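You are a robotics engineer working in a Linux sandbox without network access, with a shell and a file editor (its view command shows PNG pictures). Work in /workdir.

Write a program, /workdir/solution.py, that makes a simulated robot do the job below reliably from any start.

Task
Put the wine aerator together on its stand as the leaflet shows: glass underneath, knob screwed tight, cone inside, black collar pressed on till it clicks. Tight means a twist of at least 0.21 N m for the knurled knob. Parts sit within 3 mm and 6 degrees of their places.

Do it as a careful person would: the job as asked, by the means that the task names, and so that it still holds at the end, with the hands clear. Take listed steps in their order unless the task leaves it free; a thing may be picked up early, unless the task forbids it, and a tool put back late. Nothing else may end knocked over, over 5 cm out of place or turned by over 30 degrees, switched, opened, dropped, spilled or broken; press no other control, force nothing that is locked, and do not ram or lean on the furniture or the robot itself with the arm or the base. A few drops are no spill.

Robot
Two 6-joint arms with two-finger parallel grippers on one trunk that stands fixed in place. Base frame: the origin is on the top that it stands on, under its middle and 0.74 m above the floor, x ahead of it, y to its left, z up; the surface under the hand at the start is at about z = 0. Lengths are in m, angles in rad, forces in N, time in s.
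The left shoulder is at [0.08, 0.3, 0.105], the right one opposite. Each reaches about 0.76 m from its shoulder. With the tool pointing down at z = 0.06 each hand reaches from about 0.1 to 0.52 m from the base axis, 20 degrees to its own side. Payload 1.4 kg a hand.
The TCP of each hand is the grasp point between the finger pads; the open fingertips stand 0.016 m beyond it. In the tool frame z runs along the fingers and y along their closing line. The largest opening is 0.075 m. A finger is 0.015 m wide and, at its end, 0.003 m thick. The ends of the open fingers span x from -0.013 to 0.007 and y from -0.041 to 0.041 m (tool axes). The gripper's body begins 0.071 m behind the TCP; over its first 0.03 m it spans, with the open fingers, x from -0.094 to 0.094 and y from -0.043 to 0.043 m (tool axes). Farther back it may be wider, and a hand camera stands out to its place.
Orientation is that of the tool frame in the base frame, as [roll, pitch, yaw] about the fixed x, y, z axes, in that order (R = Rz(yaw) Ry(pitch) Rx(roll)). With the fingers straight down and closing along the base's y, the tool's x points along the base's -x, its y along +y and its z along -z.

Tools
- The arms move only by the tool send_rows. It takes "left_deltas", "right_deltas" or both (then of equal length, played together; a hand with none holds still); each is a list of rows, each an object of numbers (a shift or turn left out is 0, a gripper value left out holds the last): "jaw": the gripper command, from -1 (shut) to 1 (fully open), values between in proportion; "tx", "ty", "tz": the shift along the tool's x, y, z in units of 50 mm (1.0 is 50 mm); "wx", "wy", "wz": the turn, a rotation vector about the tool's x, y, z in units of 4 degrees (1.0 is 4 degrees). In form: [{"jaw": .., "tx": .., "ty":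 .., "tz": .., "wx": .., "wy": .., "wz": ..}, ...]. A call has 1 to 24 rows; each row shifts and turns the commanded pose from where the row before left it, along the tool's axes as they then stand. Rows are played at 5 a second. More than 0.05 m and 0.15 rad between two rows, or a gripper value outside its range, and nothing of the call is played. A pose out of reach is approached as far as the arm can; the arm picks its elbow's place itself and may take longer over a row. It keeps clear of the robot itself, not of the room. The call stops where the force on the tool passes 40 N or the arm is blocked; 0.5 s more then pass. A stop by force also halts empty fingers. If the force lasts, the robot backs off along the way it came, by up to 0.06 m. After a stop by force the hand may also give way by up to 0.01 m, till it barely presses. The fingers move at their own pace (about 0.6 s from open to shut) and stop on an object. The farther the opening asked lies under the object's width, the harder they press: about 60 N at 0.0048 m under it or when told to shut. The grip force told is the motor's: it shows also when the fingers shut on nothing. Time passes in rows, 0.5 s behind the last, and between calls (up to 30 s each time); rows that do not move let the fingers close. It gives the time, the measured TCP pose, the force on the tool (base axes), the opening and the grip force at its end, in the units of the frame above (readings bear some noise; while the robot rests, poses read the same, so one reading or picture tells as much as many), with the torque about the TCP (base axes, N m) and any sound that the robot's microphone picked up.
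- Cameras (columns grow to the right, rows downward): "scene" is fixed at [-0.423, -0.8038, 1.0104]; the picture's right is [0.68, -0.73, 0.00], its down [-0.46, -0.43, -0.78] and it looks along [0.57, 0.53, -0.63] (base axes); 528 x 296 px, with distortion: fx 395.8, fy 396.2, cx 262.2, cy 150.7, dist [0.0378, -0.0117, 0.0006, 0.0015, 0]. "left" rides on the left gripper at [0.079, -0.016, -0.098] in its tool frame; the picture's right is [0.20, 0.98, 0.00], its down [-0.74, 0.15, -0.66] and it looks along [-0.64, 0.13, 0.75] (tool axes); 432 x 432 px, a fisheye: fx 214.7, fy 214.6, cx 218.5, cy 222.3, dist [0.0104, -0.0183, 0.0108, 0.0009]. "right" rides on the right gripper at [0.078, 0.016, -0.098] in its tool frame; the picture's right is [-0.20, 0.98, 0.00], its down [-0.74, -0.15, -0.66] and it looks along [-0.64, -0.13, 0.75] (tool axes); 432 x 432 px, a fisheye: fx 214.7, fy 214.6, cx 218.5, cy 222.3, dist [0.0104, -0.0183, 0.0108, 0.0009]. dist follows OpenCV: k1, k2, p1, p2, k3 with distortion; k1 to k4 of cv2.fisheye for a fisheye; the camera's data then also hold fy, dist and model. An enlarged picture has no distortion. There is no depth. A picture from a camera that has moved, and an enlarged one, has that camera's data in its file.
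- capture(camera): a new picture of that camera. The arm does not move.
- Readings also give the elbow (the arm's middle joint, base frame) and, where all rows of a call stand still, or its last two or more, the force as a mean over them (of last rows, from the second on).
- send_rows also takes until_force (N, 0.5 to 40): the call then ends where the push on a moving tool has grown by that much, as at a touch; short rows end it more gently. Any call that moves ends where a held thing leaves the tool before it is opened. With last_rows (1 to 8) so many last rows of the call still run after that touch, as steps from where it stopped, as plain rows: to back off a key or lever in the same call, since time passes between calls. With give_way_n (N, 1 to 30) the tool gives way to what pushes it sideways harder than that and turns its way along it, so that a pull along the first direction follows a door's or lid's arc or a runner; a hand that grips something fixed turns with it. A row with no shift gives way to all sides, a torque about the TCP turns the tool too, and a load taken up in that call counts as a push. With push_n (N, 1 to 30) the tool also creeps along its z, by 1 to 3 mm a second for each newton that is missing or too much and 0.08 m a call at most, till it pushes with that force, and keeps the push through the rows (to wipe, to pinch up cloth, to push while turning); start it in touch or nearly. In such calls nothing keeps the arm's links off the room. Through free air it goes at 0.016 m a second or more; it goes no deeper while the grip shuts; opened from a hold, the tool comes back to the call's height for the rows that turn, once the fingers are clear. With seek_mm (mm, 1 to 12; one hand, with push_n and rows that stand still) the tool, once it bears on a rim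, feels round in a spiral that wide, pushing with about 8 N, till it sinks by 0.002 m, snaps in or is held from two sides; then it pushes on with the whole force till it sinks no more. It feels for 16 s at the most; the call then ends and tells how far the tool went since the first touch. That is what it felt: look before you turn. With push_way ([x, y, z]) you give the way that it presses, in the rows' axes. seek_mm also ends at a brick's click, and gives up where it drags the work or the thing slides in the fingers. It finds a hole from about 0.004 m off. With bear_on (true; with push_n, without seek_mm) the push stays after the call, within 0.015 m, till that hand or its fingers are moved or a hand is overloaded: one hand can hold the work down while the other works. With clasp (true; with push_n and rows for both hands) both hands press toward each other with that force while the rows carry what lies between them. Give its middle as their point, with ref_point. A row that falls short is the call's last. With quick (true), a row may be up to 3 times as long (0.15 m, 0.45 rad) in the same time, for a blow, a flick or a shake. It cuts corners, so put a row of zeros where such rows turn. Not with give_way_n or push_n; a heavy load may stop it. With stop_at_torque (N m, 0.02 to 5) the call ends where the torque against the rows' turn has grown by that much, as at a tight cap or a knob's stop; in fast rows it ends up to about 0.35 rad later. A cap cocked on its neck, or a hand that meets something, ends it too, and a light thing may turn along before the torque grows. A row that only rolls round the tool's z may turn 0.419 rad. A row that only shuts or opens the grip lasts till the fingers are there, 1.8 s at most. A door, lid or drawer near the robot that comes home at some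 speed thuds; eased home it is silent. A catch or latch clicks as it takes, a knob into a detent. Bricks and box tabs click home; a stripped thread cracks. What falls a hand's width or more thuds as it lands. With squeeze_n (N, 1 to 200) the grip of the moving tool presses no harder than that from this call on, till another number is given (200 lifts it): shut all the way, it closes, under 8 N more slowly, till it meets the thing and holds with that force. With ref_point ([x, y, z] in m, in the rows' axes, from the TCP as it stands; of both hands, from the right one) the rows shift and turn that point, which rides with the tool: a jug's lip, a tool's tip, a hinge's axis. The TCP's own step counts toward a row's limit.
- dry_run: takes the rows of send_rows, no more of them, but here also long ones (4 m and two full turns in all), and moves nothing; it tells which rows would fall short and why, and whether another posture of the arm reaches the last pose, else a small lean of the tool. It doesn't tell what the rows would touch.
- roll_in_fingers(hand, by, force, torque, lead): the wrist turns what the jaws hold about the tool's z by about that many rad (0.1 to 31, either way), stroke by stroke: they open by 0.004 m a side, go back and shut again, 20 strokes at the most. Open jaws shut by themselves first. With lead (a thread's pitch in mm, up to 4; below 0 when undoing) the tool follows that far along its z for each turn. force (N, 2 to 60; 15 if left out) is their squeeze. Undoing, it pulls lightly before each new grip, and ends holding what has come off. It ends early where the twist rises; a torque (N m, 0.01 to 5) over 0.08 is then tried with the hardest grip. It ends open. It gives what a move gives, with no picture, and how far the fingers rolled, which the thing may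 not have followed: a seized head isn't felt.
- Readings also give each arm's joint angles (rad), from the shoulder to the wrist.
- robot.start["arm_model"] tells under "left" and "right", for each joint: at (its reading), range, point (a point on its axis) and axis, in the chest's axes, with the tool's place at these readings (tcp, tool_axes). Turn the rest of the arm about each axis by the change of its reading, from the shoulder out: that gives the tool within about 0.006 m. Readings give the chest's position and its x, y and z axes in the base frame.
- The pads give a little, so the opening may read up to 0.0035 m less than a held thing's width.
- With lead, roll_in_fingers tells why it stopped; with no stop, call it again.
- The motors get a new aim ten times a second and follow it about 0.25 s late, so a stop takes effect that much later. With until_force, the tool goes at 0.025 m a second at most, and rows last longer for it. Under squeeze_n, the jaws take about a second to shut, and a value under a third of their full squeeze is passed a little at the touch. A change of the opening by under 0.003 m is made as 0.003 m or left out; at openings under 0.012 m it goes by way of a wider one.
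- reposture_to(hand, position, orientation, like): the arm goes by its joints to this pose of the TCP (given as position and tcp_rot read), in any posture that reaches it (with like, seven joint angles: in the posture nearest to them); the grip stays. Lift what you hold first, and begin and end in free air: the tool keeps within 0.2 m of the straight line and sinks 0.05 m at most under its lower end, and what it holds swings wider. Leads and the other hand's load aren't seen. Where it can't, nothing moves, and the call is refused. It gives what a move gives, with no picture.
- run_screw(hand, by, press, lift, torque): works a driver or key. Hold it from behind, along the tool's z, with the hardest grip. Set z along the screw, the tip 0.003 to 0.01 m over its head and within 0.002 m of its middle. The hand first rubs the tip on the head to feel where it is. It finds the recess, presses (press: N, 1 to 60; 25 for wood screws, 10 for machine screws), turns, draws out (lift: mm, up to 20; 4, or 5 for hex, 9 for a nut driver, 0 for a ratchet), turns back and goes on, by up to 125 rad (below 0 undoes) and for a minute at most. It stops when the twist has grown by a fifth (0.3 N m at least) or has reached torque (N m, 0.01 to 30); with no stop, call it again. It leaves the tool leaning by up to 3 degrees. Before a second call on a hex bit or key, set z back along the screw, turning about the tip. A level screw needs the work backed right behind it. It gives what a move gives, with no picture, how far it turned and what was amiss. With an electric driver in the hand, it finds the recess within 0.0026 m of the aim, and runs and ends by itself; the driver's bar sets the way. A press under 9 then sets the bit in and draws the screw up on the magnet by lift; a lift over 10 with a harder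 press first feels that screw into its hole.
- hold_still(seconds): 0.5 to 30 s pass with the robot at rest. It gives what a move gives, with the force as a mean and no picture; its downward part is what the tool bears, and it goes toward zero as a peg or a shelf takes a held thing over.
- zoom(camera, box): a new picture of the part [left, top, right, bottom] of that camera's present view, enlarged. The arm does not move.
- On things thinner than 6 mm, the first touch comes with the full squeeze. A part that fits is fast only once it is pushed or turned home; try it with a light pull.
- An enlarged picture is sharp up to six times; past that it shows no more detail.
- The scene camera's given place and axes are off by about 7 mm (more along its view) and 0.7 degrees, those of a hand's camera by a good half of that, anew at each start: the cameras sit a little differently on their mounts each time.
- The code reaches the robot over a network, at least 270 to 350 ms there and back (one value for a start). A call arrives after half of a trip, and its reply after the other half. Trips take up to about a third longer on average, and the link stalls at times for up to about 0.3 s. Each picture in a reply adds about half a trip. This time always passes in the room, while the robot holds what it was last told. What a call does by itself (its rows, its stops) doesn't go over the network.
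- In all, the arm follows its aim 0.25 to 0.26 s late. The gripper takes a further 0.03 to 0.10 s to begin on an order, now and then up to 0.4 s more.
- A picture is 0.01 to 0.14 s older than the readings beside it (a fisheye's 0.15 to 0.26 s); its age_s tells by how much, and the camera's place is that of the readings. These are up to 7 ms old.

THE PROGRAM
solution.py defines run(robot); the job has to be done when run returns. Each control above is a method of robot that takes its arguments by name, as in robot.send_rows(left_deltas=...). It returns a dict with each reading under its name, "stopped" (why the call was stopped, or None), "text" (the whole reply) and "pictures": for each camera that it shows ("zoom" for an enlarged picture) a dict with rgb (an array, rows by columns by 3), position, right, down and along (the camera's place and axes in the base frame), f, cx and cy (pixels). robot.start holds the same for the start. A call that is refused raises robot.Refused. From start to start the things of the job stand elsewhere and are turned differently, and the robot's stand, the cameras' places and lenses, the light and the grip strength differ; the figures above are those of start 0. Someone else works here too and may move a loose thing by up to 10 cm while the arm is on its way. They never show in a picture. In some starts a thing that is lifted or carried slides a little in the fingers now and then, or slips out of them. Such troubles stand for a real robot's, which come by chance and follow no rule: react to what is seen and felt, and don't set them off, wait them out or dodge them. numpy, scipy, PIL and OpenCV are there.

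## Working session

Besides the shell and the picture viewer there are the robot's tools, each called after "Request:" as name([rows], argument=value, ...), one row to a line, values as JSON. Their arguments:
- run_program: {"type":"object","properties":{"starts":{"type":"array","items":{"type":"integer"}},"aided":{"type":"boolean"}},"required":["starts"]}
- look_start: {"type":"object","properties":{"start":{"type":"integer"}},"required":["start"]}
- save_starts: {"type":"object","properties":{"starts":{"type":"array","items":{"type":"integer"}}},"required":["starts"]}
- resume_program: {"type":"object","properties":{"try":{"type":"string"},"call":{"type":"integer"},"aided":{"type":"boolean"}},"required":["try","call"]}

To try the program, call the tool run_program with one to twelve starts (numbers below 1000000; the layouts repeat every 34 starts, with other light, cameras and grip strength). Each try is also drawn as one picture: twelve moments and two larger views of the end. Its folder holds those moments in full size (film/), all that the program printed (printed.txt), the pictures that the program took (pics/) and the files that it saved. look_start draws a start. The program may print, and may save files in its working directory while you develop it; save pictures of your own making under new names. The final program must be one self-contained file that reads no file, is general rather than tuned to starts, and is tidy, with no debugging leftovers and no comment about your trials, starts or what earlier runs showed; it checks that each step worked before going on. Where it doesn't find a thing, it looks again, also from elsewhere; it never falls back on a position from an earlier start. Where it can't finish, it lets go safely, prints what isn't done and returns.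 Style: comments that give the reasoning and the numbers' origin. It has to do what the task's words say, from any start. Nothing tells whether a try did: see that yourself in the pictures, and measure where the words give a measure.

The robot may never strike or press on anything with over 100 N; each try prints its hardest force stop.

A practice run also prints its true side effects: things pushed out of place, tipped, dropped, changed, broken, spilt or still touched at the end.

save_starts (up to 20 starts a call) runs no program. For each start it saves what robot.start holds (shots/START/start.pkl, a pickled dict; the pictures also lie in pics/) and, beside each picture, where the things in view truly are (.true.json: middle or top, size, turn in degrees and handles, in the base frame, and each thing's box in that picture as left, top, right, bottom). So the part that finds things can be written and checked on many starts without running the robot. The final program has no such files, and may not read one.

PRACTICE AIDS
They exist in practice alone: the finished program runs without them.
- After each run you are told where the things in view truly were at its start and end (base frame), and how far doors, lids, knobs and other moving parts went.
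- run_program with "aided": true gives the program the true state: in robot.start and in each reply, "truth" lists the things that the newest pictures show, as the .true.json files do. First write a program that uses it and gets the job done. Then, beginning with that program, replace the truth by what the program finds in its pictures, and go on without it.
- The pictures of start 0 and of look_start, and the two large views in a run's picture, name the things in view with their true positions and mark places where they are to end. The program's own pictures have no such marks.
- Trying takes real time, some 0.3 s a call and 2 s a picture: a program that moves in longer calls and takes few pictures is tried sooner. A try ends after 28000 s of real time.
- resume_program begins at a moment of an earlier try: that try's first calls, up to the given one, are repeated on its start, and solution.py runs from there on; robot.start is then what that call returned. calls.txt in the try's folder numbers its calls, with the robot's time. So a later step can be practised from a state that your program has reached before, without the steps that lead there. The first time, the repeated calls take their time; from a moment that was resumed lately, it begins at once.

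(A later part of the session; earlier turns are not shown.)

```bash
cd /workdir && cat src/plan.py src/spec.py src/parts.py
```

```text
@dataclasses.dataclass
class Grip:
    """A way to hold a part."""
    hand: str
    tool: np.ndarray   # the tool's pose in the part's frame
    width: float
    cost: float
    bite: np.ndarray   # the point between the pads, in the part's frame
    turns: float       # how freely the part turns about its axis there, from 0 to 1
    key: tuple         # what tells it from the part's other grips

    def play(self, mm, degrees):
        """A covariance for the part's pose in the fingers. They centre it and square it up, but let it slide and swivel."""
        closing = self.tool[:3, 1]
        A = own_twists(pose(np.c_[np.cross(closing, UP), closing, UP], self.bite))
        return A @ spread(mm * np.array([1, 0.3, 1]), degrees * np.array([0.3, 1, self.turns])) @ A.T

    @property
    def opening(self):
        """Coming in, the jaws leave 9 mm a side for what is not known of the part's place."""
        return min(self.width + 0.018, 0.075)

    @property
    def parting(self):
        """Letting go, 6 mm a side will do, and 4 mm on the cone's stem."""
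        return min(self.width + (0.012 if self.width > 0.015 else 0.008), 0.075)


@dataclasses.dataclass
class Visit:
    """How a hand comes to a part, or leaves it, at one place."""
    cost: float
    grip: Grip
    spin: np.ndarray = None   # a turn about the part's axis under which it looks the same
    way: np.ndarray = None    # from the grip to where the open jaws are clear of it


@dataclasses.dataclass
class Plan:
    """How to take a part and set it down: in its seat, or at a spot on the table."""
    cost: float
    take: Visit = None
    give: Visit = None
    spot: np.ndarray = None


def cheapest(options):
    return min((option for option in options if np.isfinite(option.cost)), key=lambda option: option.cost, default=None)


def spins(name):
    n = STEPS[name].ways or 36
    return turn(2, np.arange(n) * 2 * np.pi / n)


def grips(name, steep=False):
    """The jaws close across the part's axis and lean about their closing line.

    With a positive lean the camera is low and sees under the part; about 30 degrees is best for that, and for the
    wrist's reach over the stand. Steep leans are for a part that lies on its side."""
    step = STEPS[name]
    leans = (-55, -42, -30, -18, -5, 10, 20, 28, 36, 43, 48, 53, 60) + ((-85, -70, 68, 76, 88) if steep else ())
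    for k, (bite, width, turns) in enumerate(step.bites):
        for a, lean, hand in itertools.product(np.radians(turns), leans, SIDE):
            tool = shift(*np.array(bite) / 1000) @ turn(2, a) @ turn(1, np.pi - np.radians(lean)) @ shift(z=-step.pad / 1000)
            turning = 0 if not step.ways else 1 if len(turns) > 2 else 0.05
            cost = 0.4 * k + abs(np.sin(a)) + abs(lean - 30) / 60
            yield Grip(hand, tool, width / 1000, cost, np.array(bite) / 1000, turning, (hand, k, a, lean))


def moved_by(T, way):
    return pose(p=way) @ T


def push_bias(hand, q, point, force):
    """By how much the soft joints' aim has to lead for the tool to bear straight down at a point."""
    return joint_twists(hand, q).T @ np.r_[-force * UP, np.cross(point, -force * UP)] / STIFFNESS


def outside(hull, P):
    """How far points lie outside a convex outline on the table."""
    return (P[..., :2] @ hull.equations[:, :2].T + hull.equations[:, 2]).max(-1)


class Planner:
    """Finds grips and paths that are in reach and keep clear of all that the belief holds."""

    def __init__(self, belief):
        self.belief = belief
        self.rest = {hand: belief.joints[hand] for hand in SIDE}
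        around = np.array([unit(v) for v in itertools.product((-1, 0, 1), repeat=2)])
        robot = np.vstack([MAST_BALLS[:, :4], *(np.column_stack(arm_balls(hand, self.rest[hand], 0.075)[:2]) for hand in SIDE)])
        plates = [(0.06 + x, 0.3 * s + y) for x in (-0.035, 0.035) for y in (-0.1, 0.1) for s in (1, -1)]
        self.free = ConvexHull(np.vstack([(robot[:, None, :2] + robot[:, None, 3:] * around).reshape(-1, 2), plates]))
        self.table, self.floor, self.caution = None, 0, 1
        self.failed = collections.Counter()
        self.barred = {hand: [] for hand in SIDE}

    def map_room(self):
        """Walls may be near, but none runs between the robot and the things; between the things there is table."""
        things = self.things()
        feet = {name: apply(T, SHAPES[name].skin)[:, :2] for name, T in things.items()}
        self.free = ConvexHull(np.vstack([self.free.points, *feet.values()]))
        self.table = ConvexHull(np.vstack([*feet.values(), [(0.06, -0.2), (0.06, 0.2), (0.2, 0)]]))

    def solve(self, hand, T):
        """The joints as they are to read for a true tool pose, and their margin to the limits."""
        q, margin = ik(hand, T)
        q = q - self.belief.correction(hand)
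        return q, np.minimum(margin + 0.03, np.minimum(q - Q_LOW, Q_HIGH - q).min(-1))

    def things(self, without=()):
        b = self.belief
        return {name: b.pose(name) for name in SHAPES if name in b.local and name not in without and b.parent[name] not in SIDE}

    def clearance(self, hand, Q, opening, things, other_joints, load=None):
        """For each row of joints: the least room beyond the wanted air, up to 0.03 m, and the reach out of known space."""
        P, radii, air = arm_balls(hand, Q + self.belief.correction(hand), opening, load)
        gap = P[..., 2] - self.floor
        need = radii + self.caution * air
        for name, T in things.items():
            shape = SHAPES[name]
            near = np.linalg.norm(P - apply(T, shape.middle), axis=-1) < shape.radius + need + 0.03
            if near.any():
                gap[near] = np.minimum(gap[near], shape.distance(apply(inv(T), P[near])) - (0.015 if name == "leaflet" else 0))
        other = OTHER[hand]
        centres, r, _ = arm_balls(other, other_joints, 0.075)
        fixed = np.vstack([MAST_BALLS[:12, :4] + [0, 0, 0, 0.004], np.c_[centres, r + 0.02][r > 0.01]])
        big = radii > 0.0025
        gap[:, big] = np.minimum(gap[:, big], Balls(fixed[:, :3], fixed[:, 3]).distance(P[:, big]))
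        own = len(UPPER_BALLS) + len(FORE_BALLS)
        gap[:, own:] = np.minimum(gap[:, own:], guard_distance(P[:, own:]))
        for k in range(len(UPPER_BALLS)):
            gap[:, own + 2:] = np.minimum(gap[:, own + 2:], np.linalg.norm(P[:, own + 2:] - P[:, k:k + 1], axis=-1) - radii[k])
        return np.minimum((gap - need).min(-1), 0.03), np.maximum(outside(self.free, P[:, big]) + radii[big], 0).max(-1)

    def cost(self, hand, stations, opening, things):
        """What speaks against each of several series of tool poses; infinite where one is out of reach or collides."""
        Q, margin = self.solve(hand, stations)
        margin = margin.min(0)
        cost = 3 * np.maximum(0.3 - margin, 0) + 0.5 * abs(Q[0, :, 4]) + 0.15 * abs(Q[0, :, 5])
        cost[margin < 0.05] = np.inf
        for q in self.barred[hand]:
            cost += 5 * np.exp(-(((Q - q) / 0.5) ** 2).sum(-1)).max(0)
        room, over = np.ones(len(cost)), np.zeros(len(cost))
        for rows in Q:
            ok = np.isfinite(cost)
            if not ok.any():
                break
            r, o = self.clearance(hand, rows[ok], opening, things, self.rest[OTHER[hand]])
            room[ok], over[ok] = np.minimum(room[ok], r), np.maximum(over[ok], o)
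            cost[(room < 0) | (over > 0.12)] = np.inf
        return cost + 100 * np.maximum(0.004 - room, 0) + 12 * over

    def visit(self, name, grip, T, rise, opening, turns=None, extra=None):
        """The best way to have the part at pose T in this grip, with room to raise it and for the open jaws to come or go.

        The jaws come along their own line; where the arm lacks the reach for that, from above or level."""
        turns = spins(name) if turns is None else turns
        tool = T @ turns @ grip.tool
        things = {**self.things(), name: T}
        cost = self.cost(grip.hand, np.array([moved_by(tool, u * rise * UP) for u in (0, 0.5, 1)]), opening, things)
        cost += 0 if extra is None else extra(tool)
        best = np.argsort(cost)[:min(8, np.isfinite(cost).sum())]
        back = -tool[best, :3, 2]
        options = []
        for k, way in enumerate((back, 0.7 * unit(0.2 * back + UP), unit(back * [1, 1, 0.25]))):
            stations = np.array([moved_by(tool[best], u * STAND_OFF * way) for u in (0.3, 0.6, 1)])
            total = grip.cost + self.failed[name, grip.key] + cost[best] + 0.5 * self.cost(grip.hand, stations, opening, things) + 0.5 * k
            options += [Visit(c, grip, turns[i], STAND_OFF * w) for c, i, w in zip(total, best, way)]
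        return cheapest(options) or Visit(np.inf, grip)

    def rise(self, name):
        """How far a part is lifted straight up; from a seat it has to come all the way out."""
        return 0.03 if self.belief.parent[name] is None else STEPS[name].depth / 1000 + HOVER

    def take(self, name, grip):
        return self.visit(name, grip, self.belief.pose(name), self.rise(name), grip.opening)

    def give(self, name, grip):
        """How to set a part into its seat, with the seat's mouth in the camera's view and, for the collar, room to press."""
        step = STEPS[name]
        T = self.belief.pose(step.on) @ seat_of(name)
        mouth = T[:3, 3] + step.depth / 1000 * UP

        def extra(tool):
            ray = unit(apply(inv(moved_by(tool, (step.depth / 1000 + 0.004) * UP) @ MOUNT[grip.hand]), mouth[None])[:, 0])
            cost = 10 * np.maximum(np.arccos(ray[:, 2]) - 0.7, 0)
            if name == "collar":
                Q = self.solve(grip.hand, tool)[0]
                Q = Q + [push_bias(grip.hand, q, mouth, PRESS) for q in Q]
                cost += 20 * np.maximum(0.05 - np.minimum(Q - Q_LOW, Q_HIGH - Q).min(-1), 0)
            return cost

        return self.visit(name, grip, T, step.depth / 1000 + HOVER, grip.parting, extra=extra)

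    def relay(self, name, takes, gives, later):
        """A free place on the table where one grip can set the part down and another can take it up again later."""
        shape, things = SHAPES[name], {**later.things([name]), **self.things([name])}
        rests = RESTS[name][:2 if name == "column" else 1]
        rng = np.random.default_rng(0)
        kind = rng.integers(len(rests), size=4000)
        poses = pose(p=rng.uniform([0.05, -0.7, 0], [0.6, 0.7, 0], (4000, 3))) @ turn(2, rng.uniform(0, 2 * np.pi, 4000)) @ rests[kind]
        P = apply(poses, shape.skin)
        robot = np.vstack([MAST_BALLS[:2], *FOOT_BALLS.values()])
        room = np.min([Balls(robot[:, :3], robot[:, 3] + 0.05).distance(P), *(SHAPES[n].distance(apply(inv(T), P)) for n, T in things.items())], (0, 2))
        good = np.nonzero((room > 0.03) & (outside(self.table, P).max(1) < 0))[0][:500 if STEPS[name].ways else 80]
        # Stood on end, the column tips at 7 degrees: that is the last choice.
        poses, total, chosen = poses[good], 8 * np.maximum(0.08 - room[good], 0) + 7 * kind[good], []
        for planner, visits in ((self, takes), (later, gives))[:2 if gives else 1]:
            visits = [v for hand in SIDE for v in sorted((v for v in visits if v.grip.hand == hand), key=lambda v: v.cost)[:12]]
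            costs, things = [], planner.things([name])
            for v in visits:
                tool = (poses[:, None] @ spins(name)[::1 if STEPS[name].ways else 2] @ v.grip.tool).reshape(-1, 4, 4)
                stations = np.array([tool, moved_by(tool, 0.03 * UP), moved_by(tool, -STAND_OFF * tool[:, :3, 2])])
                costs.append(v.cost + planner.cost(v.grip.hand, stations, v.grip.opening, things).reshape(len(poses), -1).min(1))
            total = total + np.min(costs, 0)
            chosen.append([visits[i] for i in np.argmin(costs, 0)])
        for i in np.argsort(total)[:min(10, np.isfinite(total).sum())]:
            give = self.visit(name, chosen[0][i].grip, poses[i], 0.03, chosen[0][i].grip.opening)
            if np.isfinite(give.cost):
                return Plan(total[i] + 3, chosen[0][i], give, poses[i])
        return Plan(np.inf)

    def takes(self, name):
        lying = self.belief.pose(name)[2, 2] < 0.7
        return [take for grip in grips(name, lying or name == "column") if np.isfinite((take := self.take(name, grip)).cost)]

    def gives(self, name):
        return [give for grip in grips(name, name == "column") if np.isfinite((give := self.give(name, grip)).cost)]

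    def direct(self, name, takes):
        return cheapest(Plan(take.cost + give.cost, take, give) for take in takes for give in [self.give(name, take.grip)])

    def plan(self, name, held=None):
        """How to bring a part to its seat; by way of the table, where no one grip serves well at both ends."""
        takes = [Visit(0, held)] if held else self.takes(name)
        plans = [self.direct(name, takes) or Plan(np.inf)]
        if plans[0].cost > 9 and takes and (gives := self.gives(name)):
            plans.append(self.relay(name, takes, gives, self))
        return cheapest(plans)

    def somehow(self, planning, *arguments):
        """Plan with all the air that is wanted round the arm; in a tight spot, with less."""
        for self.caution in (1, 0.6, 0.25):
            if found := planning(*arguments):
                break
        self.caution = 1
        return found

    def rescue(self, name):
        """How to move a part now, if the growing stand would bar the way to it by the time of its step."""
        later = copy.copy(self)
        later.belief = copy.deepcopy(self.belief)
        for other in itertools.takewhile(name.__ne__, STEPS):
            later.belief.put(other, STEPS[other].on, seat_of(other), spread(0, 0))
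        costs = [min((take.cost for take in planner.takes(name)), default=np.inf) for planner in (self, later)]
        if costs[1] > costs[0] + 1.5 and (gives := later.gives(name)):
            return cheapest([self.relay(name, self.takes(name), gives, later)])
        return None

    def strokes(self):
        """The grip, the arrival and half the arc for turning the knob; 100 degrees at most, for the wrist's sake."""
        step = np.radians(5)
        turns, things = turn(2, np.arange(72) * step), self.things()
        options = []
        for grip in grips("knob"):
            ends = [self.belief.pose("column") @ shift(z=z) for z in (KNOB_HOME, seat_of("knob")[2, 3])]
            cost = self.cost(grip.hand, np.array([T @ turns @ grip.tool for T in ends]), grip.parting, {n: T for n, T in things.items() if n != "knob"})
            for half in (10, 8, 6, 4, 3):
                worst = np.max([np.roll(cost, k) for k in range(-half, half + 1)], 0)
                if np.isfinite(worst.min()):
                    visit = self.visit("knob", grip, ends[1], 0, grip.opening, turns[[worst.argmin()]])
                    visit.cost, visit.half = visit.cost + worst.min() + 16 / half, half * step
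                    options.append(visit)
        return cheapest(options)

    def choose_rest(self, hand):
        """A high pose for the idle arm: out of the other's way to the stand, inside the space that is known to be free,
        and with its camera on the stand. Each time this is asked anew, the directions that were chosen before count less."""
        bends = ((-0.15, 1.25, 1.2), (-0.15, 1.25, 1.4), (-0.15, 0.85, 1.3))
        Q = np.array([[yaw, *bend, side, roll] for yaw in np.radians(np.arange(-60, 91, 15)) for bend in bends
                      for side in (0, -0.4, 0.4, -0.8, 0.8) for roll in (0, -0.8, 0.8, -1.5, 1.5)])
        room, over = self.clearance(hand, Q, 0.075, self.things(), self.rest[OTHER[hand]])
        P, base = arm_balls(hand, Q, 0.075)[0][:, len(UPPER_BALLS):], self.belief.pose("base")[:3, 3]
        lane = np.linspace(base + 0.25 * UP, [0.06, -0.3 * SIDE[hand], 0.35], 6)
        far = np.linalg.norm(P[:, :, None] - lane, axis=-1).min(1)
        rays = unit(apply(inv(fk(hand, Q) @ MOUNT[hand]), base + np.outer([0, 0.2], UP)))
        askew = np.clip(np.arccos(rays[..., 2]).max(1) - 0.65, 0, 1)
        cost = 100 * (0.03 - room) + 12 * over + 5 * np.maximum(0.4 - far[:, 0], 0) + 8 * np.maximum(0.25 - far.min(1), 0)
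        cost += askew + abs(Q[:, [0, 4, 5]]) @ [0.1, 0.1, 0.03] + [self.failed[hand, round(yaw / 0.6)] for yaw in Q[:, 0]]
        self.rest[hand] = Q[cost.argmin()]
        self.failed[hand, round(self.rest[hand][0] / 0.6)] += 1

    def lookouts(self, hand):
        """High poses from which a hand's camera looks down over the table, and what speaks against each."""
        bends = ((-0.15, 1.25, 1.45), (-0.5, 1.7, 1.45), (0.1, 1.3, 1.45))
        Q = np.array([[yaw, *bend, side, 0] for yaw in np.radians(np.arange(-75, 91, 15)) for bend in bends for side in (0, -0.35, 0.35)])
        room, over = self.clearance(hand, Q, 0.075, self.things(), self.belief.joints[OTHER[hand]])
        good = (room > 0.02) & (over < 0.1)
        return Q[good], 10 * over[good]

    def path(self, hand, start, goal, opening, load=None):
        """Joint waypoints from start to goal, or None: the shortest way through a net of poses, its legs checked as needed.

        The net is first made of raised and drawn-in poses over both ends, then also of random ones near these."""
        things, other = self.things(), self.belief.joints[OTHER[hand]]
        ends = np.array([start, goal])
        room, over = self.clearance(hand, ends, opening, things, other, load)

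        def vias(q):
            T = fk(hand, q)
            inward = np.r_[[0.06, 0.3 * SIDE[hand]] - T[:2, 3], 0]
            moves = [z * UP + pull * unit(inward) for z in (0.03, 0.07, 0.13, 0.22, 0.32) for pull in (0, np.linalg.norm(inward) - 0.27)]
            return [*ik(hand, moved_by(T, moves))[0], [q[0], -0.15, 1.25, 1.2, 0, 0], [q[0], -0.15, 0.85, 1.3, 0, 0]]

        def allowed(Q, most, limit):
            """The room asked for grows from what there is at the ends to the most on the way."""
            away = np.linalg.norm(fk(hand, Q)[:, None, :3, 3] - fk(hand, ends)[:, :3, 3], axis=-1)
            wanted = np.minimum((np.minimum(room, 0.004) - 0.003 + 7 * most * away).min(1), most)
            have, out = self.clearance(hand, Q, opening, things, other, load)
            return (have >= wanted) & (out < over.max() + limit)

        rng = np.random.default_rng(0)
        seeds = np.array([*ends, *vias(start), *vias(goal)])
        for extra, most, limit in ((0, 0.02, 0.02), (0, 0.02, 0.06), (120, 0.015, 0.06), (200, 0.006, 0.15)):
            nodes = seeds[rng.integers(len(seeds), size=extra)] + rng.normal(size=(extra, 6)) * rng.uniform(0.05, 0.4, (extra, 1))
            nodes = np.clip(np.vstack([seeds[2:], nodes]), Q_LOW + 0.06, Q_HIGH - 0.06)
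            nodes = np.vstack([ends, nodes[allowed(nodes, most, limit)]])
            tips = fk(hand, nodes)[:, :3, 3]
            length = np.linalg.norm(tips - tips[:, None], axis=-1) + 0.05 * abs(nodes - nodes[:, None]).sum(-1) + 0.03
            checked = set()
            for _ in range(600):
                before = dijkstra(length, indices=1, return_predecessors=True)[1]
                if before[0] < 0:
                    break
                way = [0]
                while way[-1] != 1:
                    way.append(before[way[-1]])
                legs = [leg for leg in zip(way, way[1:]) if leg not in checked]
                if not legs:
                    return nodes[way]
                i, j = legs[-1] if legs[-1][1] == 1 else legs[0]
                if allowed(np.linspace(nodes[i], nodes[j], 2 + int(abs(nodes[i] - nodes[j]).max() / 0.04)), most, limit).all():
                    checked |= {(i, j), (j, i)}
                else:
                    length[i, j] = length[j, i] = np.inf
        return None

BOARD = [(-210, -96.5, 0), (210, -96.5, 0), (210, 38, 265), (-210, 38, 265)]
SHAPES = {**PARTS, "leaflet": Shape(Hull(BOARD + [(-210, 96.5, 0), (210, 96.5, 0)], list(zip(BOARD, np.roll(BOARD, 1, 0)))))}

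PLAY, DRIFT, SIZE = 0.002, 0.004, 0.008


@dataclasses.dataclass
class Step:
    """How a part is held and where it goes; lengths in mm."""
    on: str            # the part that takes it
    seat: tuple        # its place in that part's frame
    depth: float       # how far above the seat it is clear of that part
    bites: list        # where the pads go: the point between them, the part's width there, and turns about its axis in degrees
    pad: float         # how far beyond the TCP such a point lies
    squeeze: float     # N
    ways: int = 0      # in how many turns about its axis it looks the same; 0 for a round one
    free: float = 0    # how much of the depth it only passes round a thin stud or stem


STEPS = {
    "dish": Step("base", (40, 0, 20), 6, [((0, 0, 15), 60, [0])], 10, 30),
    "glass": Step("dish", (0, 0, 4), 13, [((0, 0, 48), 49.6, [0])], 2, 20),
    "column": Step("base", (-50, 0, 20), 40, [((0, 0, 90), 20, [0]), ((0, 0, 115), 20, [0])], 11, 60, 4),
    "arm": Step("column", (0, 0, 130), 29, [((0, 0, 12), 34, [0, 180]), ((35, 0, 11.5), 23.8, [0, 180]),
                                            ((90, 0, 12), 51.2, [-40, -20, 0, 20, 40, 140, 160, 180, 200, 220])], 10, 50, 1, 14),
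    "knob": Step("column", (0, 0, 153), 6, [((0, 0, 14), 32, [0])], 9, 40),
    "body": Step("arm", (90, 0, -33.8), 50.2, [((0, 0, 70), 46, [0])], 4, 40),
    "cone": Step("body", (0, 0, 54), 32, [((0, 0, 39), 12, [0])], 9, 20),
    "collar": Step("body", (0, 0, 78.5), 20.5, [((0, 0, 24), 56.2, [0])], 2, 60, 0, 13),
    "sieve": Step("collar", (0, 0, 32.1), 11.9, [((0, 0, 21), 56.6, [0])], 10, 30),
}
KNOB_HOME, PITCH = 0.146, 0.00125
TIGHT = 0.34
HOLD_DOWN = 8
PRESS = 32
STIFFNESS = np.array([80, 80, 80, 10, 10, 7])
STAND_OFF = 0.075
GOOD_FIT, SURE_FIT = 0.17, 0.3
MOUNT = {"left": pose(rot([-0.5997, -0.488, 1.3037]), [0.0786, -0.0163, -0.0973]),
         "right": pose(rot([-0.515, -0.6325, 1.6898]), [0.0787, 0.0163, -0.0985])}
HOVER = 0.018
PECKS = ((0, 0, 0), (0, 0, 0), (-1.3, 0, 1.3), (1.3, 0, -1.3), (0, 1.2, 1.3), (0, -1.2, -1.3), (-2.5, 0, 0), (2.5, 0, 0))
MOST_TROUBLES = 10
LOOKS = 10


TURNED = ("leaflet", "base", "column", "arm")


def seat_of(name):
    return shift(*np.array(STEPS[name].seat) / 1000)


def play_of(name, mm, degrees):
    """A covariance for a part's pose; a round part's turn about its axis means nothing and is left alone."""
    return spread(mm, degrees * np.array([1, 1, name not in STEPS or STEPS[name].ways > 0]))


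def resting(name, tilts):
    """Poses in which a thing lies on the table, tipped about its y axis by these degrees, with its middle over the origin."""
    shape = SHAPES[name]
    poses = turn(1, -np.radians(tilts)) @ pose(p=-shape.middle)
    lowest = apply(poses, shape.edges(np.array([1.0, 0, 0]), 0.002)[:, :3])[..., 2].min(1)
    return pose(p=-lowest[:, None] * UP) @ poses


RESTS = {name: resting(name, tilts) for name, tilts in {
    "dish": [0, 180], "glass": [0, 88], "column": [90, 0], "arm": [0], "knob": [0, 180, 90], "body": [0, 80.5, 180],
    "cone": [0, 107], "collar": [0, 90, 180], "sieve": [0, 180]}.items()}
RESTS.update({"base": np.eye(4)[None], "leaflet": np.eye(4)[None]})


def on_table(T, mm, degrees, lift=0.3):
    """A covariance, in its own axes, for a thing at pose T that may have slid and turned on the table."""
    R = np.kron(np.eye(2), T[:3, :3])
    return R.T @ spread([mm, mm, lift], [lift, lift, degrees]) @ R

PARTS = {
    "base": Shape(
        Lathe([(0, 3), (55, 3), (55, 19.2), (54.2, 20), (0, 20)], box=(35, 0)),
        Lathe([(10.3, 20), (16, 20), (16, 60), (12.5, 60), (10.3, 57.8)], at=(-50, 0, 0), box=(0, 0)),
        Lathe([(30.6, 20), (35, 20), (35, 26), (32.5, 26), (30.6, 23.8)], at=(40, 0, 0))),
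    "dish": Shape(Lathe([(0, 0), (28.5, 0), (30, 1.5), (30, 17), (27.5, 17), (26, 15.5), (26, 4), (0, 4)])),
    "glass": Shape(Lathe([(0, 0), (23.2, 0), (25.9, 74), (24, 74, 0), (21.5, 6, 0), (0, 6)]), clear=True),
    "column": Shape(
        Lathe([(0, 0), (8.6, 0), (10, 1.4), (10, 130), (7, 130), (7, 144), (5.8, 145), (0, 145)], box=(0, 0)),
        Lathe([(0, 145), (4, 145), (4, 157.8), (3, 159), (0, 159)])),
    "arm": Shape(
        Lathe([(8.7, 0), (17, 0), (17, 16.4), (8.7, 16.4), (7.2, 15), (7.2, 1.6)], box=(0, 0)),
        Lathe([(0, 0), (11.9, 0), (11.9, 15.3), (0, 15.3)], at=(42, 0, 0), box=(15, 0)),
        Lathe([(15.1, 0), (25.6, 0), (25.6, 16.4), (17.1, 16.4), (15.1, 14.5)], at=(90, 0, 0))),
    "knob": Shape(Lathe([(0, 0), (11, 0), (11, 6), (16, 6), (16, 19.5), (14, 22), (0, 22)])),
    "body": Shape(Lathe([(0, 0), (14, 0), (14.8, 1), (14.8, 49.7), (23, 49.7), (23, 86), (21, 86), (19, 84), (19, 54.5), (0, 54.5)])),
    "cone": Shape(Lathe([(0, 0), (15.6, 0), (18, 2.4), (18, 4), (6, 14), (6, 43), (4, 45), (0, 45)])),
    "collar": Shape(Lathe([(25.4, 0), (28.3, 0), (28.3, 44), (26.6, 44), (25, 42.4), (25, 20), (19, 16), (19, 8), (23.3, 8), (23.3, 2.7)])),
    "sieve": Shape(Lathe([(0, 0), (20.6, 0), (24.6, 5), (24.6, 11.9), (28.3, 11.9), (28.3, 23), (23.6, 23), (21.5, 21), (21.5, 5.6), (0, 5.6)])),
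}
```

```bash
cd /workdir && cat src/find.py src/spot.py
```

```text
@dataclasses.dataclass
class Trace:
    """What is known of a missing thing."""
    place: np.ndarray = None   # where it was last, if it has been seen at all
    seat: np.ndarray = None    # how it sat on the part that takes it, if it may still be there
    fell: bool = False


@dataclasses.dataclass
class Trial:
    """A guess at what a picture shows, with the belief that would follow from it."""
    merit: float
    name: str
    T: np.ndarray
    belief: dict

    def unlike(self, other):
        axis = 0 if self.name in ("base", "arm") else 2
        return self.name != other.name or self.T[:3, axis] @ other.T[:3, axis] < 0.7


class Finder(Rig):

    def __init__(self, robot):
        super().__init__(robot)
        self.lost = {name: Trace() for name in SHAPES}

    def lose(self, name):
        """Strike a thing and all on it from the belief, and note where it was last."""
        b = self.belief
        for other in [other for other, parent in b.parent.items() if parent == name]:
            self.lose(other)
        held = b.parent[name] in SIDE
        self.lost[name] = Trace(b.pose(name)[:3, 3], seat_of(name) if held else b.parent[name] and b.local[name], b.parent[name] is not None)
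        b.forget(name)

    def confirm(self, hand, names, P=None, needed=False):
        """Measure things with a hand's camera. Where that fails, all cameras try again, and only then is a thing lost.

        A part that the fingers still feel is never lost: it has slid or swivelled in them, and is searched for more widely."""
        names = list(dict.fromkeys(names))
        for name, seen in self.look(hand, names, P, 1).items():
            if seen is False or (seen is None and needed and name == names[0]):
                felt = name == self.held(hand) and self.grasps(hand)
                if not any(self.look(camera, [name], roam=3 if felt else 1)[name] for camera in (hand, "scene", OTHER[hand])):
                    if not felt:
                        self.lose(name)
                    raise Trouble(f"the {name} is not where it was")

    def panorama(self, camera, P, grain=0.0009):
        """Enlarged pictures of the points P, put together as one, with pixels of about that size at the points.

        Each is exposed for itself, so its colours are brought to those of a plain picture."""
        plain = self.picture(camera)
        C = apply(inv(plain.T), P)
        u = plain.pixels(C)
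        C = C[(abs(C[:, :2]) < 1.2 * C[:, 2:]).all(1) & (u > 0).all(1) & (u < plain.size).all(1)]
        if len(C) < 10:
            return None
        flat = C[:, :2] / C[:, 2:]
        low, span = flat.min(0) - 0.02, np.ptp(flat, axis=0) + 0.04
        f = min(np.clip(np.median(C[:, 2]) / grain, 1.3 * plain.f[0], 6 * plain.f[0]), 1500 / np.sqrt(span.prod()))
        whole = copy.copy(plain)
        whole.f, whole.c, whole.model, whole.size = np.array([f, f]), -low * f, None, (span * f).astype(int)
        x, y = np.meshgrid(*(low[k] + np.arange(whole.size[k], dtype=np.float32) / f for k in (0, 1)))
        at = plain.pixels(np.stack([x, y, np.ones_like(x)], -1)).astype(np.float32)
        ground = cv2.remap(plain.rgb, at, None, cv2.INTER_CUBIC, borderMode=cv2.BORDER_REPLICATE)
        whole.rgb = ground.copy()
        step = span / np.ceil(span * f / (0.9 * plain.size))
        for cell in np.unique(((flat - low) / step).astype(int), axis=0):
            corners = low + (cell + [[-0.05, -0.05], [1.05, 1.05]]) * step
            tile = self.picture(camera, apply(plain.T, np.c_[corners, [1, 1]]))
            if tile.model in (None, "pinhole"):
                k = f / tile.f
                rgba = np.dstack([tile.rgb, np.full(tile.rgb.shape[:2], 255, np.uint8)])
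                rgba = cv2.warpAffine(rgba, np.c_[np.diag(k), whole.c - k * tile.c], tuple(whole.size.tolist()))
                inside = rgba[..., 3] == 255
                if inside.any():
                    new, old = rgba[inside][:, :3], ground[inside]
                    weight = old.sum(1, float) ** 2 * (old.max(1) < 240) + 1e-3
                    whole.rgb[inside] = np.clip(new * (weight @ (old + 1.0)) / (weight @ (new + 1.0)), 0, 255)
        return whole.halved()

    def open_pixels(self, view):
        """Which pixels show neither the robot nor a thing whose place is known."""
        b = self.belief
        ball = unit(np.random.default_rng(0).normal(size=(60, 3)))
        clouds = [apply(T, SHAPES[name].skin) for name, T in self.planner.things(["glass"]).items()]
        rough = [MAST_BALLS[:, :4], *(foot[:, :4] for foot in FOOT_BALLS.values())]
        for hand, s in SIDE.items():
            centres, radii, air = arm_balls(hand, b.joints[hand] + b.correction(hand), self.opening[hand])
            rough.append(np.c_[centres, radii + air][np.linalg.norm(centres - view.T[:3, 3], axis=1) > 0.12])
            clouds += [apply(b.pose(hand), solid.points) for solid in gripper(round(self.opening[hand] * 1000)).solids]
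            clouds.append(np.array([(0.06 + x, 0.3 * s + y, 0.005) for x in (-0.04, 0.04) for y in (-0.105, 0.105)]))
        rough = np.vstack(rough)
        mask = shadow(view, [*clouds, *(rough[:, None, :3] + rough[:, None, 3:] * ball)])
        return cv2.erode((~mask).astype(np.uint8), np.ones((5, 5)), borderValue=0) > 0

    def suppose(self, name, T, camera):
        """Put a thing where a camera has sighted it: its place on the table is then known only through that camera's."""
        b, shape = self.belief, SHAPES[name]
        b.put(name, None, T, on_table(T, 100, 40 * turnable(name, T)))
        ray = unit(T[:3, 3] - b.pose(camera + " camera")[:3, 3])
        # A sighting is as coarse as its grid, and a long thing may be a tenth of its length off along itself.
        across = (np.eye(3) - np.outer(ray, ray)) @ T[:3, :3] * np.maximum(1.2 * search_step(name), 0.1 * (shape.high - shape.low))
        H = np.zeros((6, 6))
        H[:3, :3] = np.linalg.pinv(across @ across.T, 1e-6)
        H[5, 5] = 1 / np.radians(7) ** 2
        b.learn(b.seen_from(name, camera + " camera")[1], H, np.zeros(6))

    def trial(self, view, name, T):
        """Fit a thing near pose T. The merit grows with how well it fits all round, and with how much of it shows."""
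        b, kept = self.belief, copy.deepcopy(vars(self.belief))
        self.suppose(name, T, view.camera)
        merit, lesson, T = self.match(view, name)
        if merit:
            E = outline(view, SHAPES[name], T, self.screens(view.camera, name), 3.0)
            shown = len(E) / len(outline(view, SHAPES[name], T, (), 3.0, -np.inf))
            # Only its tenon and stud tell the column's two ends apart, and only the square head tells the arm's direction.
            telling = E[:, 2] > 0.133 if name == "column" else (E[:, 0] < 0.02) | (name != "arm")
            merit = (merit / 2 + weakest_support(view, E, T, telling)) * shown ** (0.5 if name == "leaflet" else 1)
            b.learn(*lesson)
        after = dict(vars(b))
        vars(b).update(kept)
        return Trial(merit or 0, name, T, after)

    def identify(self, camera, name, poses, least, tumbled):
        """Enlarge each sighting, and take the one that fits best, if it fits well and a tenth better than anything unlike it."""
        sure = []
        for T in poses:
            view = self.picture(camera, padded(apply(T, SHAPES[name].skin), 0.012 + 3 * search_step(name)))
            trials = [self.trial(view, name, T)]
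            if trials[0].merit > 0.5 * least:
                trials += [self.trial(view, *rival) for rival in rivals(name, T, tumbled)]
            top = max(trials, key=lambda trial: trial.merit)
            if top.name == name and top.merit > max([least] + [1.1 * trial.merit for trial in trials if trial.unlike(top)]):
                sure.append(top)
            self.say("sighted", camera, name, T[:2, 3].round(3), [(round(float(t.merit), 2), t.name) for t in trials])
        if sure:
            vars(self.belief).update(max(sure, key=lambda trial: trial.merit).belief)
            del self.lost[name]

    def scan(self, camera, spots, strictness):
        """Look for the missing things on these spots with one camera."""
        b = self.belief
        if camera in SIDE:
            view = self.picture(camera)
            for name in ("base", "arm", "body", "collar", "column", "dish"):
                if name in b.local:
                    self.measure(view, name)
        view = self.panorama(camera, np.vstack([spots, spots + (0.2 if "leaflet" in self.lost else 0.09) * UP]))
        if view is None:
            return
        tint = tints(view, self.open_pixels(view))
        for name in [name for name in COLOURS if name in self.lost]:
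            view.T, tumbled = b.pose(camera + " camera"), self.lost[name].fell or strictness < 0.9
            poses = sightings(view, self.open_pixels(view), tint, name, RESTS[name][:3 if tumbled else 1], spots, strictness)
            self.identify(camera, name, poses, strictness * (0.31 if name in TURNED else 0.18 if name == "glass" else 0.25), tumbled)

    def in_sight(self, camera, joints, P):
        """Which points a camera sees past the robot and the leaflet, with the arms at these joint readings."""
        b, screens = self.belief, [MAST_BALLS[:, :4], *(foot[:, :4] for foot in FOOT_BALLS.values())]
        T = b.pose("scene camera")
        for hand in SIDE:
            q = joints[hand] + b.correction(hand)
            centres, radii, _ = arm_balls(hand, q, 0.075)
            if hand == camera:
                T = fk(hand, q) @ b.local[hand + " camera"]
                radii = np.where(np.linalg.norm(centres - T[:3, 3], axis=1) < 0.06, 0, radii)
            screens.append(np.c_[centres, radii][radii > 0])
        screens = np.vstack(screens)
        C = apply(inv(T), P)
        u = self.lens[camera].pixels(C) / self.lens[camera].size
        seen = (abs(C[:, :2]) < 1.1 * C[:, 2:]).all(1) & (abs(u - 0.5) < 0.47).all(1) & ((C[:, 2] < 0.7) | (camera == "scene"))
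        seen[seen] = ~Balls(screens[:, :3], screens[:, 3]).hides(P[seen], T[:3, 3], 0.008)
        if "leaflet" in b.local:
            back = inv(b.pose("leaflet"))
            seen[seen] = ~SHAPES["leaflet"].hides(apply(back, P[seen]), apply(back, T[:3, 3]), 0.01)
        return seen

    def next_view(self, wanted, fresh):
        """Raise an arm to where its camera, or the scene's past it, sees most of the wanted spots. Gives the hand."""
        options, P = [], SPOTS + 0.02 * UP
        for hand in SIDE:
            for q, cost in zip(*self.planner.lookouts(hand)):
                joints = {**self.belief.joints, hand: q}
                gain = wanted @ self.in_sight(hand, joints, P) + wanted[fresh] @ self.in_sight("scene", joints, P[fresh])
                options.append((gain / (1 + cost) / (1 + 3 * bool(self.held(hand))), hand, q))
        if not options:
            raise Trouble("no arm can be raised to look round")
        _, hand, q = max(options, key=lambda option: option[0])
        now = self.belief.joints[hand]
        if fk(hand, now)[2, 3] < 0.2:
            # With things unseen about, a low hand first goes up and inward, and only then sideways.
            raised = np.r_[now[0], q[1:4], 0, 0]
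            if self.planner.clearance(hand, raised[None], 0.075, self.planner.things(), self.belief.joints[OTHER[hand]])[0] > 0.01:
                self.travel(hand, raised)
        self.travel(hand, q)
        return hand

    def check_seats(self, strictness):
        """A part that was on the stand, or over it, may be in its seat."""
        b = self.belief
        for name, step in STEPS.items():
            if name in self.lost and self.lost[name].seat is not None and step.on in b.local and b.root(step.on) == "base":
                b.put(name, step.on, self.lost[name].seat, play_of(name, [1, 1, 3], [2, 2, 3]))
                if any(self.look(camera, [name], least=0.22 * strictness)[name] for camera in ("scene", *SIDE)):
                    del self.lost[name]
                else:
                    b.forget(name)

    def find_lost(self):
        """Find all that is missing: first from where the cameras are, then from one raised pose after another.

        What was seen before is first looked for within 0.16 m: the 0.1 m that it may be moved, and its own size."""
        if not self.lost:
            return
        b, places = self.belief, [trace.place for trace in self.lost.values()]
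        away = np.min([np.zeros(len(SPOTS)) if p is None else np.linalg.norm(SPOTS[:, :2] - p[:2], axis=1) for p in places], 0)
        wanted, fresh, cameras = 1 / (1 + (away / 0.13) ** 3), np.ones(len(SPOTS), bool), ("scene", *SIDE)
        for k in range(LOOKS):
            strictness = min(1.0, 1.12 - 0.04 * k)
            for camera in cameras:
                seen = self.in_sight(camera, b.joints, SPOTS + 0.02 * UP) & (away < 0.16 + 0.4 * k)
                if self.lost and seen.any():
                    self.scan(camera, SPOTS[cKDTree(SPOTS[seen]).query(SPOTS)[0] < 0.07], strictness)
                wanted[seen & (fresh | (camera != "scene"))] *= 0.2
                fresh &= ~seen | (camera != "scene")
            self.check_seats(strictness)
            self.planner.map_room()
            if not self.lost or k == LOOKS - 1:
                break
            self.planner.floor = 0.09
            try:
                cameras = "scene", self.next_view(wanted / (1 + (np.maximum(outside(self.planner.table, SPOTS), 0) / 0.1) ** 2), fresh)
            finally:
                self.planner.floor = 0
        self.lost.pop("leaflet", None)
        if self.lost:
            raise Trouble(f"not found: {', '.join(self.lost)}")

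# How each thing's pixels differ from the bare table's: least and most log brightness, log red and log blue.
STEEL = ((-1.2, -0.2, -0.04), (1.2, 0.03, 0.4))
COLOURS = {"leaflet": ((-0.35, -0.16, 0.04), (1.2, 0.0, 0.35)), "base": ((-1.9, -0.15, 0.0), (-0.3, 0.03, 0.35)), "body": ((-4, 0.38, -0.3), (0.2, 2.5, 1.2)),
           "arm": ((-2.0, 0.11, -0.38), (0.0, 0.38, 0.12)), "knob": ((-1.2, 0.08, -1.4), (0.6, 0.34, -0.36)),
           "collar": ((-4, -0.15, -0.2), (-0.7, 0.12, 0.3)), "column": STEEL, "dish": STEEL, "sieve": STEEL, "cone": ((-0.6, -0.2, -0.04), (1.2, 0.03, 0.3)),
           "glass": ((-0.6, -0.035, -0.05), (0.1, 0.035, 0.05))}
# Turned end for end about its middle or about these points, much of a long thing looks as before.
PIVOTS = {"base": [(0.04, 0, 0)], "column": [(0, 0, 0.065)], "arm": [(0.09, 0, 0)]}


def table_grid(step):
    """Points of the table's plane on which a thing of the job can stand: round the front of the robot, a little beyond its reach."""
    x, y = np.meshgrid(np.arange(-0.15, 0.87, step), np.arange(-0.78, 0.78, step))
    return np.stack([x, y, 0 * x], -1)[np.hypot(x - 0.06, abs(y) - 0.3) < 0.8]


SPOTS = table_grid(0.03)


def turnable(name, T):
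    """Whether it shows how a thing in this pose is turned on the table."""
    return name in TURNED or abs(T[2, 2]) < 0.99


def shadow(view, clouds):
    """Which pixels lie within the convex outline of one of these clouds of points."""
    mask = np.zeros(view.rgb.shape[:2], np.uint8)
    for P in clouds:
        C = apply(inv(view.T), P)
        if (C[:, 2] > 0.02).sum() > 2:
            cv2.fillConvexPoly(mask, cv2.convexHull(view.pixels(C[C[:, 2] > 0.02]).astype(np.int32)), 1)
    return mask > 0


def sample(view, image, P):
    """An image's values at points, and those of its border for points outside."""
    u = np.clip(view.project(P) + 0.5, 0, view.size - 1).astype(int)
    return image[u[..., 1], u[..., 0]]


def tints(view, free):
    """For each pixel the logarithms of its brightness, of its red and of its blue, each against the bare table's there."""
    a = np.log(cv2.GaussianBlur(view.rgb, (0, 0), 0.6) + np.float32(6)) @ np.float32([[0, 1, 0], [1, -1, -1], [0, 0, 1]])
    near = SPOTS[np.argsort(np.linalg.norm(SPOTS - [0.27, 0, 0], axis=1))]
    near = near[sample(view, free, near)][:150]
    a -= np.median(sample(view, a, near), 0) if len(near) else 0
    tint = a
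    # In shade the table is darker and warmer, so what counts as bare spreads into it round by round.
    for _ in range(3):
        bare = (free & (abs(tint) < [0.7, 0.04, 0.05]).all(2)).astype(np.float32)[..., None]
        small = cv2.resize(np.dstack([a * bare, bare]), None, fx=1 / 4, fy=1 / 4, interpolation=cv2.INTER_AREA)
        table = cv2.resize(cv2.GaussianBlur(small, (0, 0), 5), tuple(view.size.tolist()))
        tint = a - table[..., :3] / (table[..., 3:] + 0.001)
    return tint


def facing(name, poses, eye):
    """Round things, turned about their own axis so that they all show the eye the same side."""
    if name in TURNED:
        return poses
    to = apply(inv(poses), eye[None])[:, 0]
    return poses @ turn(2, np.arctan2(to[:, 1], to[:, 0]))


@functools.cache
def swatch(name):
    """Points at which a thing's colour is sampled: just under its skin, or on the leaflet's face."""
    rng, shape = np.random.default_rng(0), SHAPES[name]
    if name == "leaflet":
        a, b, _, d = np.array(BOARD) / 1000
        return a + np.array(list(itertools.product(np.linspace(0.03, 0.97, 6), repeat=2))) @ [b - a, d - a]
    P = rng.uniform(shape.low, shape.high, (2000, 3))
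    return P[abs(shape.distance(P) + 0.002) < 0.002][:30]


def search_step(name):
    return np.prod(SHAPES[name].high - SHAPES[name].low) ** (1 / 3) / 9


def bareness(view, free, tint, like, name, T):
    """The share of bare table round a part: there is little round a skirting board or a table's leg.

    Behind the leaflet there may be anything, only not more of its white."""
    P, step = apply(T, SHAPES[name].skin), min(search_step(name), 0.015)
    inner, outer = (shadow(view, [padded(P, k * step)]) for k in (1.5, 4))
    ring = outer & ~inner & free
    if not ring.any():
        return 0
    return 1 - 3 * like[ring].mean() if name == "leaflet" else (abs(tint[ring]) < [0.8, 0.05, 0.06]).all(1).mean()


def sightings(view, free, tint, name, rests, wanted, strictness):
    """The likeliest poses of a thing on the wanted spots: first by how much of it has its colours, then also by its edges."""
    shape, eye, step = SHAPES[name], view.T[:3, 3], search_step(name)
    low, high = COLOURS[name]
    odd = (abs(tint) > [0.12, 0.04, 0.05]).any(2) | shape.clear
    like = free & odd & ((tint > low) & (tint < high)).all(2)
    pixels = step * view.f[0] / np.median(np.linalg.norm(wanted - eye, axis=1))
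    patchy = cv2.blur(like.astype(np.float32), (int(6 * pixels) | 1,) * 2) > 0.1
    spots = table_grid(step)
    spots = spots[cKDTree(wanted).query(spots)[0] < 0.03 + 3 * step]
    found = []
    for rest in rests:
        P = spots[sample(view, patchy, spots + apply(rest, shape.middle))]
        n = int(5 * shape.radius / step) if turnable(name, rest) else 1
        for T in turn(2, np.arange(n) * 2 * np.pi / n) @ rest:
            shown, share = sample(view, np.dstack([free, like]), P[:, None] + apply(T, swatch(name))).mean(1).T
            good = (shown > (0.4 if name == "leaflet" else 0.7)) & (share > 0.5 * shown)
            if name == "leaflet":
                good &= unit(eye - P) @ T[:3, :3] @ [0, -0.89, 0.45] > 0.3
            found.append((moved_by(T, P[good]), share[good] / shown[good]))
    poses, score = map(np.concatenate, zip(*found))
    if not len(poses):
        return []
    poses = facing(name, poses, eye)
    score *= shape.distance(apply(inv(poses), [(0, 0, 0.01), (0.06, 0.3, 0.01), (0.06, -0.3, 0.01)])).min(1) > 0.02
    eyes = apply(inv(poses), eye[None])[:, 0]
    sides = np.unique(np.rint(3 * unit(eyes - shape.middle)), axis=0, return_inverse=True)[1]
    for side in np.unique(sides):
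        group = sides == side
        E = visible_edges(shape, eyes[group].mean(0), step)
        score[group] *= edge_scores(view, E, poses[group], float(np.clip(2 ** np.round(np.log2(pixels / 2)), 1, 16)))
    ends = apply(poses, [shape.low, shape.high] * np.array([name in TURNED, name == "leaflet", 1]))
    best, least = [], 0.02
    for _ in range(12):
        i = score.argmax()
        if score[i] > least and len(best) < 3 and bareness(view, free, tint, like, name, poses[i]) > 2.2 * strictness - 1.62:
            best.append(poses[i])
            least = max(least, 0.6 * score[i])
        score[np.linalg.norm(ends - ends[i], axis=2).max(1) < 2 * step + 0.5 * shape.radius] = 0
    return best


def rivals(name, T, tumbled):
    """What else a sighting could be: the column end for end, the dish for the sieve, a fallen part the other way up."""
    pivots = apply(T, [SHAPES[name].middle, *PIVOTS.get(name, [])])
    flipped = [(name, pose(p=p) @ turn(2, np.pi) @ pose(p=-p) @ T) for p in pivots if turnable(name, T) and name != "leaflet"]
    kinds = ("dish", "sieve") if name in ("dish", "sieve") else (name,)
    return flipped + [(kind, moved_by(rest, pivots[0] * [1, 1, 0])) for kind in kinds for rest in RESTS[kind][:3 if tumbled else 1]
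                      if not turnable(kind, rest) and (kind != name or rest[:3, 2] @ T[:3, 2] < 0.9)]
```

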